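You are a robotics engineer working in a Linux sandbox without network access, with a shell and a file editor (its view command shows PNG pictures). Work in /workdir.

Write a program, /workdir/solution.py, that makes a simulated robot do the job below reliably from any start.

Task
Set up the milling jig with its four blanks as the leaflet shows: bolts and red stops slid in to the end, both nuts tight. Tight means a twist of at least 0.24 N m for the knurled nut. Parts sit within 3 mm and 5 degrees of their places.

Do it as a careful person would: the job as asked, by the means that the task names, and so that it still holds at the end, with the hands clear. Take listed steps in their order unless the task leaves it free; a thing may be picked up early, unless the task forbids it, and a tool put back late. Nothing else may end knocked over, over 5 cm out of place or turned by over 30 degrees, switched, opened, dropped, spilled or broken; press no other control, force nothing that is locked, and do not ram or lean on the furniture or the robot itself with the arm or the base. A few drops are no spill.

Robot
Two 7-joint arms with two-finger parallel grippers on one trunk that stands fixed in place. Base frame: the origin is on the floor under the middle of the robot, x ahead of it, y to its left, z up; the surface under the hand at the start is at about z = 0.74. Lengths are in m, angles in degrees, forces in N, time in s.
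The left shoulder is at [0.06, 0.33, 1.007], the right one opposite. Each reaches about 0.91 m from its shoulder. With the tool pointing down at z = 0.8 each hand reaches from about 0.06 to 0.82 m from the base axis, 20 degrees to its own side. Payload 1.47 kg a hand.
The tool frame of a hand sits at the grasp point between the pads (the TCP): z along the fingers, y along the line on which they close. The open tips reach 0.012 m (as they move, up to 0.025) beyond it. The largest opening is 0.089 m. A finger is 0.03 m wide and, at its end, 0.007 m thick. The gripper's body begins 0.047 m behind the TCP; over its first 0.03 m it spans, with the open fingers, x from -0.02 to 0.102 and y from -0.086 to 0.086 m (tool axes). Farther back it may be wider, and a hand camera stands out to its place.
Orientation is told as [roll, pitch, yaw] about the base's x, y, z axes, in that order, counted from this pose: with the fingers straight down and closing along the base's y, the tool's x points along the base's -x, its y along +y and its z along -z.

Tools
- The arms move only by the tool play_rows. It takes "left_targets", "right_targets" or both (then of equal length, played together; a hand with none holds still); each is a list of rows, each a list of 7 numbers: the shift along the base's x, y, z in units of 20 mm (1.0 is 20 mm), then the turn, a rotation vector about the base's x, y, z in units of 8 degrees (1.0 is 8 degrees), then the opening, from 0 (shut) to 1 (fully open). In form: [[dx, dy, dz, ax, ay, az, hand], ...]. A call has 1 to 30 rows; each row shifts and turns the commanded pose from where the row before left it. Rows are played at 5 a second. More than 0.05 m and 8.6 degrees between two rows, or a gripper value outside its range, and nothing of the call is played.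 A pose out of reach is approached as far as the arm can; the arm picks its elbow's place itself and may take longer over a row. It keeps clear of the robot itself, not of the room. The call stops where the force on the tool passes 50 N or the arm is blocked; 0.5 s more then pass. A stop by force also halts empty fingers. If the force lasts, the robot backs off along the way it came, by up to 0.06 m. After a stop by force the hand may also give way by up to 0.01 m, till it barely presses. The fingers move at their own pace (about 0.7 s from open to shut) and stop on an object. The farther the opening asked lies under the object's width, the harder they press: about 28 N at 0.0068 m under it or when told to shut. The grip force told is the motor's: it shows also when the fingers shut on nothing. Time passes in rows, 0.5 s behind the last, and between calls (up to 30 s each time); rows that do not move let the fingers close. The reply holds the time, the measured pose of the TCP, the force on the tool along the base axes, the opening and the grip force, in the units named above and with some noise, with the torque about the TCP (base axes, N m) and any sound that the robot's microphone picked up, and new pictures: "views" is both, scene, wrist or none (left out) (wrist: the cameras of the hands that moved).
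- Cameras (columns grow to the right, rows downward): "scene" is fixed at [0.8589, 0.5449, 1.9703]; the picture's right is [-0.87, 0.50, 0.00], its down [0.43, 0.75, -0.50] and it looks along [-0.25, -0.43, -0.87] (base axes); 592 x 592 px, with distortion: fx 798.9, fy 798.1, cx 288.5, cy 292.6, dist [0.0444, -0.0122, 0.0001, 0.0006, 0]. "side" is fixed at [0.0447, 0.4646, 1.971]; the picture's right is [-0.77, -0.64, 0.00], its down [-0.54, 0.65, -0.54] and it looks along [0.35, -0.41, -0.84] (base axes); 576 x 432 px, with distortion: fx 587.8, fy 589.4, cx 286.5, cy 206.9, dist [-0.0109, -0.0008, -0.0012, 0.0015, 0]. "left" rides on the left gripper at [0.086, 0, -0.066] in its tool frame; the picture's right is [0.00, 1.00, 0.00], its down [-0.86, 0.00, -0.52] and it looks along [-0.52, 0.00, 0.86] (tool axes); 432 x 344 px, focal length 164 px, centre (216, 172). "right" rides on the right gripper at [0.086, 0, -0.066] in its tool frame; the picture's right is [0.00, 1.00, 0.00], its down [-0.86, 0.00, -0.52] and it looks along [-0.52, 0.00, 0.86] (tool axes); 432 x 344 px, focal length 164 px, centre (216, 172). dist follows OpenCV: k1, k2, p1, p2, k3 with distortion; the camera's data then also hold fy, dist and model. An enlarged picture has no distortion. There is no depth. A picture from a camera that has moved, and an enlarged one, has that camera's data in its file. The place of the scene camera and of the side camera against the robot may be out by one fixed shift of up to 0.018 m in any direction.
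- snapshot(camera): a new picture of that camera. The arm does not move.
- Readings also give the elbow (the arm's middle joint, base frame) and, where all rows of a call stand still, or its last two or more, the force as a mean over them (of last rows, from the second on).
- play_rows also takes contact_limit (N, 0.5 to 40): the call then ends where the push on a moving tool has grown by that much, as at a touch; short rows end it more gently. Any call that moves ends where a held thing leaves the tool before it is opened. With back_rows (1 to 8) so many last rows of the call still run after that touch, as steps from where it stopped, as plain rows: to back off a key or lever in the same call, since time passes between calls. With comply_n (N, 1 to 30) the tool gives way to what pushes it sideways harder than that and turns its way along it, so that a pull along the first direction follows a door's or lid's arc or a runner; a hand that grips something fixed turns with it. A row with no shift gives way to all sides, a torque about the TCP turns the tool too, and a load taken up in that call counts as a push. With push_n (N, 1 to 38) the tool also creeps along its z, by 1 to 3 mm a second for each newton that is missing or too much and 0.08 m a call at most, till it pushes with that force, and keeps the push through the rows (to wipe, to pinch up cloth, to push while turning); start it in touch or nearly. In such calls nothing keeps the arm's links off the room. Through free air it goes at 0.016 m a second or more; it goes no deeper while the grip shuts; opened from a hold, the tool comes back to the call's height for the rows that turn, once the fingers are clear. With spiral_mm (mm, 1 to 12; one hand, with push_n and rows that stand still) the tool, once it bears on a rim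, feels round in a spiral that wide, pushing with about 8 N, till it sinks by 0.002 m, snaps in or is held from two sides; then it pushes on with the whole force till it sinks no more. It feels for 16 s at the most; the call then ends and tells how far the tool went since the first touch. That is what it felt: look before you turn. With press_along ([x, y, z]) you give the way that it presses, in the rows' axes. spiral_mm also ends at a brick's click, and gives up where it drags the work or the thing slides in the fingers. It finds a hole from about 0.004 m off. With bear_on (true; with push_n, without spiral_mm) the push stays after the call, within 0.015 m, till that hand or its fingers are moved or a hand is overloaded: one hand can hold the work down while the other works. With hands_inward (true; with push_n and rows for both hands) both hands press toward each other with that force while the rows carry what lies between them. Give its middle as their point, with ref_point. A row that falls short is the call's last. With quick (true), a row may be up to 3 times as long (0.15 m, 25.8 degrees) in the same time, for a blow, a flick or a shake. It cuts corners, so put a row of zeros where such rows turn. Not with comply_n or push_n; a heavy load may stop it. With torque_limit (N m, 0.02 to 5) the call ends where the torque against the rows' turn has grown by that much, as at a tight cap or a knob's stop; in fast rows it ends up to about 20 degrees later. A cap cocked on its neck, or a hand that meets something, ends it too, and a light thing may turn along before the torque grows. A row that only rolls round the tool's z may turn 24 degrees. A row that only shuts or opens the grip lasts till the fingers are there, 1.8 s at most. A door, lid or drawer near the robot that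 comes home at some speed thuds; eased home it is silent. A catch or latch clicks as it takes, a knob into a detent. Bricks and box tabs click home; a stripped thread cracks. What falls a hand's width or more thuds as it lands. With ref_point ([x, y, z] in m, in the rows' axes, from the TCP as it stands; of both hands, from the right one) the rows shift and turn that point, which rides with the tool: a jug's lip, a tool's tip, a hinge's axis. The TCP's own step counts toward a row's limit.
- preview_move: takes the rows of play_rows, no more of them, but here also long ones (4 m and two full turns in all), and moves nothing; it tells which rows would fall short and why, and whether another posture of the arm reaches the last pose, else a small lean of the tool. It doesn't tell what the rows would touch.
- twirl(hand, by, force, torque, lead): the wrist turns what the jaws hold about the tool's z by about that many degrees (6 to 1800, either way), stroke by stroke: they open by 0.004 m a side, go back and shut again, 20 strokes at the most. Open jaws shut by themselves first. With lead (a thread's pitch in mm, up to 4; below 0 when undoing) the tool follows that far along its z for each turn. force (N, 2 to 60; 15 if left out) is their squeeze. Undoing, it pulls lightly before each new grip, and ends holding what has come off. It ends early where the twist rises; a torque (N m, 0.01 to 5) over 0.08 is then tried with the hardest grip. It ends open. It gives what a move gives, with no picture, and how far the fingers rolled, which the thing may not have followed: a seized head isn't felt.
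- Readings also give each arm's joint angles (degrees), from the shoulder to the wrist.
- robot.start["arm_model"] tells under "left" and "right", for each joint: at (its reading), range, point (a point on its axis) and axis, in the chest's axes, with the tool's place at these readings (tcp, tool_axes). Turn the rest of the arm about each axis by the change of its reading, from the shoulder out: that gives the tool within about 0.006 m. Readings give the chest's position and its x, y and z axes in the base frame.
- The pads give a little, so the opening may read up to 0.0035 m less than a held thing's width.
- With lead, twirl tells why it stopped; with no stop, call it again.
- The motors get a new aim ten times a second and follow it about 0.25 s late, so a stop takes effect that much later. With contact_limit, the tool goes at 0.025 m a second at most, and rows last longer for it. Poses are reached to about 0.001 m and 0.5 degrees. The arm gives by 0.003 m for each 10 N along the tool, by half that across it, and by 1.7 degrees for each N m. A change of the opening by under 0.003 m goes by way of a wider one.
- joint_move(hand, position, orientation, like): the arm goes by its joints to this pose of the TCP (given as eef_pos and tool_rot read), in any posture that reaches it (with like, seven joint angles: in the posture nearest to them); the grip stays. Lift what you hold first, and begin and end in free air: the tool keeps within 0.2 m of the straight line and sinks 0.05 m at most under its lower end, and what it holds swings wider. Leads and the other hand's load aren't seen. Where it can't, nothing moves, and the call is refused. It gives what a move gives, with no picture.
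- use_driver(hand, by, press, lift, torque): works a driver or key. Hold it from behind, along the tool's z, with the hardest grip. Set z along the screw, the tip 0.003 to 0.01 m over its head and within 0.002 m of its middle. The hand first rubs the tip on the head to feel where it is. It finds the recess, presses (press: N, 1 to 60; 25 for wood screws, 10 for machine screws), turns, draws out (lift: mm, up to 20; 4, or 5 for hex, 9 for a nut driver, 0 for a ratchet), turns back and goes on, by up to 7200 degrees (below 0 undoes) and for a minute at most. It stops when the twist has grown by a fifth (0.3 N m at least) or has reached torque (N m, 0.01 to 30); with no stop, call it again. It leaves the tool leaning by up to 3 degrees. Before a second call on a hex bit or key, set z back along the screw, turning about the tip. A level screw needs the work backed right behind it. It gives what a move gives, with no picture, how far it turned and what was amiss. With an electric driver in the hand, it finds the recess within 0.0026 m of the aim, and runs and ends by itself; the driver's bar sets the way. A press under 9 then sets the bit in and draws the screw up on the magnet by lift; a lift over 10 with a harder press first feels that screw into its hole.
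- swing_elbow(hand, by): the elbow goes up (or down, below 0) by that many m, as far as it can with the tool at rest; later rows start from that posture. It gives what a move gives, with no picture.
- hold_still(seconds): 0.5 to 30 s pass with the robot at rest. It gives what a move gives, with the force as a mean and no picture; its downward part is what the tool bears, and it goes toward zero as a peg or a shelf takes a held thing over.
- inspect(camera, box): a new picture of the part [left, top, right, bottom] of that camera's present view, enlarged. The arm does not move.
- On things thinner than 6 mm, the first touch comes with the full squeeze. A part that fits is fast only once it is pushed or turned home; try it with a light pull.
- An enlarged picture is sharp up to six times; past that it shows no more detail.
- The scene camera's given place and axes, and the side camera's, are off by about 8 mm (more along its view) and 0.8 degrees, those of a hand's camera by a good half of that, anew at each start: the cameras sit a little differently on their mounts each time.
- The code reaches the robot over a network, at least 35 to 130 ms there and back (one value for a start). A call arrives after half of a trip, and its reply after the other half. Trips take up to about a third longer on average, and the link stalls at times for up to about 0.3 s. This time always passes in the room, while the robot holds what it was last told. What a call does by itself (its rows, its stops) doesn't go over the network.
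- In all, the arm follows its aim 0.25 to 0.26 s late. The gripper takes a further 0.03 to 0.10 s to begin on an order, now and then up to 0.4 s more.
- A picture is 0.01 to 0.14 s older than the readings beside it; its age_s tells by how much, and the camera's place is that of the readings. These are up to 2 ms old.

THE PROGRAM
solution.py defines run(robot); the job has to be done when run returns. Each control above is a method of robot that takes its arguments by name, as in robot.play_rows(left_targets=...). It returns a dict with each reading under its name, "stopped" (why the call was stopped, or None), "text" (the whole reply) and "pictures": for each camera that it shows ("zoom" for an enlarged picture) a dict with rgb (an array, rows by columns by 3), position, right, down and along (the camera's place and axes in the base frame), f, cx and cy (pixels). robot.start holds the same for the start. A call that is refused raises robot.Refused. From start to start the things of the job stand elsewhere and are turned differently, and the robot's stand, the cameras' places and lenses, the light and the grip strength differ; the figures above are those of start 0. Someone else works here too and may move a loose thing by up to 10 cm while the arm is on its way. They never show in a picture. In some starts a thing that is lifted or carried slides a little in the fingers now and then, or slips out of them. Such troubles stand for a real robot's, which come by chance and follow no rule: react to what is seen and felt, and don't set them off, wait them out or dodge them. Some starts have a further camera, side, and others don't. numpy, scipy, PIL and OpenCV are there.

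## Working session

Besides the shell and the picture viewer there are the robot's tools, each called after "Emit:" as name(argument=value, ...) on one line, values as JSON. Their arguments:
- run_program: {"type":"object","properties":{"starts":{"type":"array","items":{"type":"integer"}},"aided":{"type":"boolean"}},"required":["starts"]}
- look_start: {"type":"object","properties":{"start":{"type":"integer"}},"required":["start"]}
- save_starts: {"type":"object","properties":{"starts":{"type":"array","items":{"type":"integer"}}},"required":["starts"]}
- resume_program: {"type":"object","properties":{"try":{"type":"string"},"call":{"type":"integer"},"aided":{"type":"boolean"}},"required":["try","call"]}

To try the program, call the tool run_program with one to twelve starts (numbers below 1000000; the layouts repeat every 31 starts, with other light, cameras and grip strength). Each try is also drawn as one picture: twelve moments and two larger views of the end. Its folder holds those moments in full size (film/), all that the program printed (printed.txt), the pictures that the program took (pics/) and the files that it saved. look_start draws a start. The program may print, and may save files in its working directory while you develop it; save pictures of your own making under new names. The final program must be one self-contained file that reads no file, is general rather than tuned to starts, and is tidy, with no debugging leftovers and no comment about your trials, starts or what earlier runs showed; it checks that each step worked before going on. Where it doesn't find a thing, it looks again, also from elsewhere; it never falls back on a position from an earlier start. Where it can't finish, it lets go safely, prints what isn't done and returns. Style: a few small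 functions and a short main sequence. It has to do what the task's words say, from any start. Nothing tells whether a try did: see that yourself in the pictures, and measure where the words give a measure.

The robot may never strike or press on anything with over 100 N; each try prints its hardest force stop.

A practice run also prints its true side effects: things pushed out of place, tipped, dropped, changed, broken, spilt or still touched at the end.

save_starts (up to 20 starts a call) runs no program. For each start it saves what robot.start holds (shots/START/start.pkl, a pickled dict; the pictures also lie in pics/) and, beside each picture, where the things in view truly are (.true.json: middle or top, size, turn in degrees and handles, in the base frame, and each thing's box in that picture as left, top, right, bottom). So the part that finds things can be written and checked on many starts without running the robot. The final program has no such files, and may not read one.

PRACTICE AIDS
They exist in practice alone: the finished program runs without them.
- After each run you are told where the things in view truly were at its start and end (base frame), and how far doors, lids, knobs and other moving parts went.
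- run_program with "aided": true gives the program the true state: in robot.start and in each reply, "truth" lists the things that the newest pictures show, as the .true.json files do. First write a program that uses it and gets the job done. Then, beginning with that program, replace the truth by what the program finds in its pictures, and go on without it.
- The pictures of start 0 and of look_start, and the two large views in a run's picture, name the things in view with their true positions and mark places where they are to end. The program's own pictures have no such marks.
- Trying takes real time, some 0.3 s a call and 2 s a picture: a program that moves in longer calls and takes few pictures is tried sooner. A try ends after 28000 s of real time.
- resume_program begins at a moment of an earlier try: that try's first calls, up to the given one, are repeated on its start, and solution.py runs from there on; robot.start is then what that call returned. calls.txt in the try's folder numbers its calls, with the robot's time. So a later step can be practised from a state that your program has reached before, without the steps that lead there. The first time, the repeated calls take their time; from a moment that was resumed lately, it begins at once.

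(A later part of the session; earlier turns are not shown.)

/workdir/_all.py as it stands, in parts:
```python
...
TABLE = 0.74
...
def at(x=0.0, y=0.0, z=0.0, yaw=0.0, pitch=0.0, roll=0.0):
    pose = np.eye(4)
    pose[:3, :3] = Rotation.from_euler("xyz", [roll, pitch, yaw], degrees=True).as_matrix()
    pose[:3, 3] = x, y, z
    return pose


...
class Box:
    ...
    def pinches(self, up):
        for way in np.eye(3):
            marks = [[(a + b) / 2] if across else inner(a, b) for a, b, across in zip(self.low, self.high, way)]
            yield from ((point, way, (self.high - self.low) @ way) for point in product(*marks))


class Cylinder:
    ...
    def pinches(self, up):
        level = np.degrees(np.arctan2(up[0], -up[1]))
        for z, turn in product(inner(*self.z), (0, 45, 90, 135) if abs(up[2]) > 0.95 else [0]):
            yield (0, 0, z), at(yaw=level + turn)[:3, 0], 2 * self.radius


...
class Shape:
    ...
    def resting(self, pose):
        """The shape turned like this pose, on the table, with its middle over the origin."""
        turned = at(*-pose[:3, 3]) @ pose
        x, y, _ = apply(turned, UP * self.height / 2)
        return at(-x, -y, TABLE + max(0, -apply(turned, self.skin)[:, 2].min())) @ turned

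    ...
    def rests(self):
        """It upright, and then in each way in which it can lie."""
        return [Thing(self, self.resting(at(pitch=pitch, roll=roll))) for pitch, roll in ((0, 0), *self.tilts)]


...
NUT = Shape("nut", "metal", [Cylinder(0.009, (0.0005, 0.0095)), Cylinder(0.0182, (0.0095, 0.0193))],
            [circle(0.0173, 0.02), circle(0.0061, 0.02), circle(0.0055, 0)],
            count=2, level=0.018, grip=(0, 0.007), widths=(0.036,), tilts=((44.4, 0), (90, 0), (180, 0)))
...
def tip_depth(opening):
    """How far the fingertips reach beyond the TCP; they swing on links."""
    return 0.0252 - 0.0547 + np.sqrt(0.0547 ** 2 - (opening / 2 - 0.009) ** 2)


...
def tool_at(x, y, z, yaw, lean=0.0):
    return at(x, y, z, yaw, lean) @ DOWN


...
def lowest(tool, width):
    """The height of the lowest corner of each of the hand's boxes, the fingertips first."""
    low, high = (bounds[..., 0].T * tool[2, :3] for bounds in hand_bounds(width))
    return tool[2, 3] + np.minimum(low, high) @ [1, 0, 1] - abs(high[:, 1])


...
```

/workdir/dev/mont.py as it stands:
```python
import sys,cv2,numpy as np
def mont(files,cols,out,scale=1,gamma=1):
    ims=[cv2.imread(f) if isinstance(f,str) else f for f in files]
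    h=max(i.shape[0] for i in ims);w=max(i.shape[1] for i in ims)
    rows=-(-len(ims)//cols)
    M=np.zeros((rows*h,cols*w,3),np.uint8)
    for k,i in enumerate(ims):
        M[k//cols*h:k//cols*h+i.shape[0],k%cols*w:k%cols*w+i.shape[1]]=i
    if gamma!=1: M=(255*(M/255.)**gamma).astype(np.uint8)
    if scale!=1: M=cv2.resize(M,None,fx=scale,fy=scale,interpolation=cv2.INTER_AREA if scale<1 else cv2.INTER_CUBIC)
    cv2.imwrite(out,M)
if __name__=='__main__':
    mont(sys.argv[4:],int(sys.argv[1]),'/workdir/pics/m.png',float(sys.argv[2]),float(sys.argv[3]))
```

```bash
cd /workdir/dev && cat > t28.py <<'EOF'
from load import *
part=NUT.rests[3]; point,way,width=pinches(part)[0]
for goal in (90,98,102):
  for depth in (.0025,.005):
    out=[]
    x,y,z=way; yaw=np.degrees(np.arctan2(-x,y)); frame=at(*point,yaw)
    for turn in (goal-180,180-goal):
        rest=NUT.resting(at(yaw=yaw,pitch=turn)@inv(frame)@part.pose)
        for lean in (-36,-30,-25,-21,-12,45,52,56,60,64,69):
            o=[]
            for shift in (0,-.006,.006,-.011,.011):
                tool=frame@tool_at(0,0,0,0,lean)@at(shift,0,depth-tip_depth(width)); g=inv(part.pose)@tool
                o.append((round(1000*(min(*lowest(tool,width),*lowest(rest@g,width))-TABLE),1),shift))
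            if max(o)[0]>-1.5: out.append((lean,*map(float,max(o))))
    print(goal,depth,out)
EOF
python t28.py; rm -f log.txt; cd ..; grep -h -A14 "PLAN nut.*ASIDE" runs/026_*/log.txt | grep "PLAN\|TROUBLE" | cut -c1-150 | head -20; grep -h "recognise nut" runs/026_*/log.txt | cut -c17-80 | head -30
```

```text
90 0.0025 [(52, -0.3, 0.011), (56, 0.2, 0.011), (60, 0.2, 0.011), (64, 0.2, 0.011)]
90 0.005 [(56, -1.2, 0.011), (60, -1.1, 0.011), (64, -0.9, 0.011)]
98 0.0025 [(45, 0.3, 0.011), (52, 0.2, 0.011), (56, 0.2, 0.011), (60, 0.2, 0.011), (64, 0.2, 0.011), (-25, -1.2, -0.006), (-21, -0.9, -0.006)]
98 0.005 [(52, -1.3, 0.011), (56, -1.2, 0.011), (60, -1.1, 0.011), (64, -0.9, 0.011)]
102 0.0025 [(45, 0.3, 0.011), (52, 0.2, 0.011), (56, 0.2, 0.011), (60, 0.2, 0.011), (64, 0.2, 0.011), (-36, -0.4, -0.011), (-25, -1.2, -0.006), (-21, -0.7, -0.006), (-12, -0.7, 0.0)]
102 0.005 [(52, -1.3, 0.011), (56, -1.2, 0.011), (60, -1.1, 0.011), (64, -0.9, 0.011)]
 2353 3115  513 PLAN nut    right room  7.0 from [ 0.675 -0.439] yaw  170 lean  0 w 36 shift 0 psi 180 -> [ 0.383 -0.071] yaw -140 psi 182 ASIDE
 2395 3156  524 PLAN nut    right room  7.0 from [ 0.643 -0.445] yaw   90 lean 60 w 36 shift 10 psi 100 -> [ 0.463 -0.36 ] yaw   90 psi  96 ASIDE
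 2461 3221  544 PLAN nut    right room  7.0 from [ 0.641 -0.444] yaw   90 lean 60 w 36 shift 10 psi 100 -> [ 0.463 -0.36 ] yaw   90 psi  96 ASIDE
 2513 3267  550 PLAN nut    right room  7.0 from [ 0.463 -0.361] yaw   87 lean 60 w 36 shift 3 psi  88 -> [ 0.463 -0.271] yaw   87 psi  81 ASIDE
 2562 3314  562 PLAN nut    right room  7.0 from [ 0.463 -0.323] yaw  -90 lean 60 w 36 shift 10 psi 271 -> [ 0.463 -0.261] yaw  -90 psi 260 ASIDE
 2575 3324  562 TROUBLE === DROP 30 nut row 8
 2602 3355  572 PLAN nut    right room  7.0 from [ 0.471 -0.281] yaw -142 lean 21 w 36 shift 3 psi 211 -> [ 0.463 -0.231] yaw -142 psi 205 ASIDE
 2697 3458  590 PLAN nut    right room  7.0 from [ 0.43 -0.23] yaw  -90 lean 60 w 36 shift 10 psi 257 -> [ 0.423 -0.181] yaw  -90 psi 247 ASIDE
 2744 3508  606 PLAN nut    right room  7.0 from [ 0.43  -0.226] yaw  -90 lean 60 w 36 shift 10 psi 257 -> [ 0.423 -0.181] yaw  -90 psi 247 ASIDE
 2790 3564  613 PLAN nut    right room  7.0 from [ 0.435 -0.181] yaw  -89 lean 60 w 36 shift 3 psi 254 -> [ 0.423 -0.191] yaw  -89 psi 249 ASIDE
 2940 3711  633 PLAN nut    right room  7.0 from [ 0.571 -0.311] yaw  -90 lean 60 w 36 shift 10 psi 270 -> [ 0.463 -0.221] yaw  -90 psi 255 ASIDE
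 2986 3756  641 PLAN nut    right room  7.0 from [ 0.464 -0.219] yaw  -89 lean 60 w 36 shift 3 psi 261 -> [ 0.423 -0.191] yaw  -89 psi 249 ASIDE
   recognise nut [ 0.6431 -0.4446  0.7496] 180 180 [0.3685 0.347
   recognise nut [ 0.6405 -0.4444  0.7496] 180 180 [0.384 0.3502
   recognise nut [ 0.463  -0.3509  0.7582] 90 87.47 [0.291 0.348
   recognise nut [ 0.4635 -0.3228  0.7496] 180 -180 [0.3883 0.37
   recognise nut [ 0.476  -0.2773  0.7528] 44 37.78 [0.4122 0.73
   recognise nut [ 0.463  -0.2308  0.7497] 0 0 [0.7887 0.4364 0.
   recognise nut [ 0.4303 -0.2296  0.7496] 180 180 [0.4027 0.318
   recognise nut [ 0.43   -0.2257  0.7496] 180 180 [0.4162 0.351
   recognise nut [ 0.4352 -0.1902  0.7582] 90 -89.25 [0.3185 0.2
   recognise nut [ 0.423  -0.1909  0.7497] 0 0 [0.7966 0.446 0.1
   recognise nut [ 0.571  -0.3107  0.7496] 180 180 [0.3746 0.376
   recognise nut [ 0.4643 -0.229   0.7582] 90 -88.9 [0.3181 0.38
   recognise nut [ 0.4228 -0.1916  0.7497] 0 0 [0.7826 0.4441 0.
```

```bash
cd /workdir && python dev/brief.py 027_start98 | tail -48 | cut -c1-260 | head -34; echo; python dev/brief.py 027_start75 | tail -62 | cut -c1-230 | grep -v "recognise\|missing" | head -40
```

```text
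1372    !! found washer [ 0.4007 -0.2089] 90
1372    !! missing []
1381 washer r r4.3 L12 w25 s2 ASIDE |m 1.0,1.0 0d q0.50
1393    !! TROUBLE === DROP 9 washer row 4
1396    !! | heard: thud
1396    !! TROUBLE a washer slipped out of the right hand
1406    !! recognise washer [ 0.4051 -0.2055  0.7524] 90 59.11 [0.1814 0.5397]
1406    !! found washer [ 0.4031 -0.2088] 90
1406    !! missing []
1415 washer l r3.3 L30 w25 s3 ASIDE
1440    !! recognise washer [ 0.4301 -0.1577  0.7524] 90 -0.1729 [0.1746 0.2777]
       |m -1.1,-0.5 0d q0.52 |h 0.2,-0.7,-0.0 0,-0,-0 q0.52/0.50/0.42 set 1.9,0.6,0.4
1484    !! recognise washer [ 0.3663 -0.1858  0.7438] 0 0 [0.7889 0.2701]
1484    !! found washer [ 0.3663 -0.1858] 0
1484 washer r r7.0 L0 w25 s0 |m 0.7,0.1 0d q0.77 |h 0.0,-0.1,-0.0 -0,0,0 q0.66/0.63/0.50 j0.1 q0.79 b0.6,0.1 q0.43 low 0.2,-0.2,0.3 |m 0.3,-0.5 0d q0.71
1508 nut    r r7.0 L0 w36 s0 |m -0.1,-0.2 0d q0.73 |h -0.0,0.3,-0.0 0,-0,0 q0.68/0.63/0.56 j0.2 q0.84 b0.3,0.2 q0.42 low 1.3,0.8,-0.6  tw400 pus 9.8,0.9,-1.2  tw1060 T tw729 T tw2 pus 9.5,0.2,0.5 |m -1.5,-0.8 -3d q0.70 |m -6.0,-6.0 0d q0.00 |m -0.6,1.0 0d q0.5
1752 nut    r r7.0 L0 w36 s0 |m -0.1,-0.1 0d q0.75 |h 0.2,0.3,0.0 -0,-0,0 q0.68/0.64/0.56 j0.5 q0.82 b0.5,-0.1 q0.31 low 4.1,0.9,-2.0  tw400 pus 10.6,0.4,-1.0 the jaws are shut, and hold nothing tw0  tw1060  tw1240  tw1060  tw1240  tw1060  tw1240  tw1240
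2334    !! TROUBLE a nut doesn't get tight
2336    !! missing []
       pus 10.7,-0.1,-3.0  tw1240  tw1060  tw1240  tw1240  tw1240  tw1240  tw1240  tw1240
2946    !! TROUBLE a nut doesn't get tight
2947    !! missing []
       pus 10.8,-0.9,1.6  tw1240  tw1240  tw1060  tw1240  tw1060  tw1240  tw1240  tw1060
3538    !! TROUBLE a nut doesn't get tight
3540    !! missing []
       pus 10.6,0.0,1.5  tw1240 it turns too hard, or the strokes slip, at about 0.11 N m tw395  tw1240  tw1060  tw1240  tw1060  tw1060 it turns too hard, or the strokes slip, at about 0.10 N m tw225
4060    !! TROUBLE a nut doesn't get tight
4061    !! missing []
       pus 10.9,0.1,0.9  tw1240  tw1060  tw1060  tw1240  tw1060  tw1240  tw1060  tw1060
4635    !! TROUBLE a nut doesn't get tight
4636    !! missing []
       pus 10.6,-0.1,-1.8  tw1240  tw1060  tw1240  tw1060  tw1060 it turns too hard, or the strokes slip, at about 0.11 N m tw380  tw1240  tw1060
5193    !! TROUBLE a nut doesn't get tight
5194    !! missing []

1558 blank  r r7.0 L30 w58 s6 ASIDE |m 0.4,0.3 0d q0.64
1573    !! TROUBLE === DROP 5 blank row 7
1577    !! | heard: thud
1577    !! TROUBLE a blank slipped out of the right hand
1589    !! found blank [ 0.3242 -0.09  ] 76
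1599 blank  l r7.0 L30 w58 s6 ASIDE |m -0.3,-0.2 -0d q0.69 |h -1.0,-0.0,0.6 -0,-0,0 q0.40/0.46/0.44 set -0.5,-1.0,0.0
1636    !! found blank [ 0.3629 -0.0454] 0
1636 blank  r r7.0 L0 w58 s0 |m 0.7,-0.0 0d q0.77 |h 0.0,0.7,1.0 0,0,0 q0.66/0.67/0.60 j0.4 q0.81 low 0.7,-0.5,-0.6 |m 0.5,-0.3 0d q0.84
1676 blank  l r7.0 L0 w58 s0 |m 0.6,0.1 0d q0.76 |h -0.2,-0.1,-0.0 0,-0,0 q0.71/0.66/0.60 j0.4 q0.79 low 0.5,0.1,3.7 low 0.6,0.2,3.7 low 0.7,-0.8,3.7
1729    !! | the left tool went since the first touch: [-0.0018, 0.0016, -0.0004]
       SPIRAL -1.5,1.3,3.2 low -1.2,1.3,3.0 |h 2.8,0.2,2.8 0,-2,-1 q0.39/0.43/0.59 j0.2 q0.78 low 0.5,-0.1,0.1 |m 0.0,-0.0 0d q0.81
1748 blank  l r7.0 L0 w58 s0 |m 0.0,0.1 0d q0.76 |h 0.3,-0.1,-0.0 0,-0,0 q0.72/0.67/0.61 j0.5 q0.76 low -0.2,0.7,0.1 |m -0.9,0.5 0d q0.78
1774 blank  l r6.4 L0 w58 s5 |m 0.1,-0.4 0d q0.70 |h 0.1,-0.6,0.0 0,0,0 q0.70/0.65/0.58 j0.3 q0.78 low 0.3,-0.3,-0.2 |m 0.1,-0.2 0d q0.63
1809 clamp  r r7.0 L0 w72 s0 |m 0.8,-0.5 0d q0.85 |h 0.9,0.9,0.0 -0,-0,0 q0.82/0.80/0.73 j0.4 q0.86 b3.2,1.0 q0.31 low 0.4,0.7,1.6 |m 1.5,2.0 -0d q0.83
1842 clamp  l r7.0 L0 w72 s0 |m 0.3,-0.2 0d q0.81
1861    !! TROUBLE === DROP 6 clamp row 5
1864    !! TROUBLE a clamp slipped out of the left hand
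1884    !! found clamp [ 0.3003 -0.2849] 0
1884 clamp  l r7.0 L0 w72 s0 |m 0.4,0.2 1d q0.78 |h -1.3,-0.2,3.1 -0,-0,0 q0.61/0.79/0.72 j0.4 q0.86 b0.5,-0.3 q0.59 low -0.2,-0.1,-0.4 |m 0.2,-0.4 0d q0.82
1918 washer r r7.0 L0 w25 s0 |m 1.0,-0.3 0d q0.78 |h -0.2,0.4,0.0 -0,-0,0 q0.70/0.66/0.55 j0.9 q0.78 b-1.8,-0.6 q0.20 low 0.8,-0.1,24.5 low 0.8,0.9,24.6 low 0.9,1.9,3.4
1966    !! | the right tool went since the first touch: [0.0079, 0.0018, -0.0026]
       SPIRAL 8.7,3.8,0.4 low 8.6,3.7,0.4 |m 7.8,3.3 0d q0.54 |m 1.3,5.4 0d q0.18 |m 8.2,3.8 0d q0.79
1978    !! TROUBLE a washer doesn't sit right
       |m 7.7,3.8 0d q0.63 |m 1.4,4.7 0d q0.14 |m 8.3,3.7 0d q0.80
1988    !! TROUBLE a washer doesn't sit right
       |m 6.9,4.1 0d q0.37 |m 6.8,6.1 0d q0.16 |m 8.2,3.9 0d q0.79
1998    !! TROUBLE a washer doesn't sit right
       |m 8.1,3.8 0d q0.79 |m 6.2,5.9 0d q0.12 |m 8.4,3.7 0d q0.77
2008    !! TROUBLE a washer doesn't sit right
       |m 8.4,3.6 0d q0.80 |m 6.2,5.8 0d q0.13 |m 8.3,3.7 0d q0.79
2018    !! TROUBLE a washer doesn't sit right
       |m 8.4,3.5 0d q0.79 |m 6.3,5.7 0d q0.13 |m 8.4,3.9 0d q0.79
2028    !! TROUBLE a washer doesn't sit right
       |m 8.0,3.4 0d q0.78 |m 6.6,5.9 0d q0.19 |m 8.5,3.5 0d q0.78
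2038    !! TROUBLE a washer doesn't sit right
       |m 8.3,3.6 0d q0.79 |m 6.2,5.9 0d q0.13 |m 8.4,3.8 0d q0.78
2048    !! TROUBLE a washer doesn't sit right
       |m 8.1,3.8 0d q0.78 |m 6.3,5.6 0d q0.15 |m 8.4,3.6 0d q0.78
2058    !! TROUBLE a washer doesn't sit right
       |m 8.3,3.5 0d q0.79 |m 6.1,5.5 0d q0.13 |m 7.5,3.7 0d q0.54
```

```bash
cd /workdir && wc -l src/* && cat build.sh
```

```text
  317 src/a_shapes.py
  301 src/b_vision.py
  213 src/c_arm.py
  121 src/d_bench.py
  340 src/e_plan.py
  378 src/f_act.py
  151 src/g_main.py
 1821 total
#!/bin/bash
# ./build.sh [state.pkl] -> dev solution ; ./build.sh final -> clean solution
cd /workdir
if [ "$1" = final ]; then
  cat src/[a-h]_*.py | grep -v '# DBG$' > solution.py
else
  cat src/[a-h]_*.py dev/logs.py > solution.py
  [ -n "$1" ] && python -c "print('RESUME =',repr(open('$1','rb').read()))" >> solution.py
  [ -n "$2" ] && echo "LIMIT = $2" >> solution.py
fi
python -c "import ast;ast.parse(open('solution.py').read())"; wc solution.py
```

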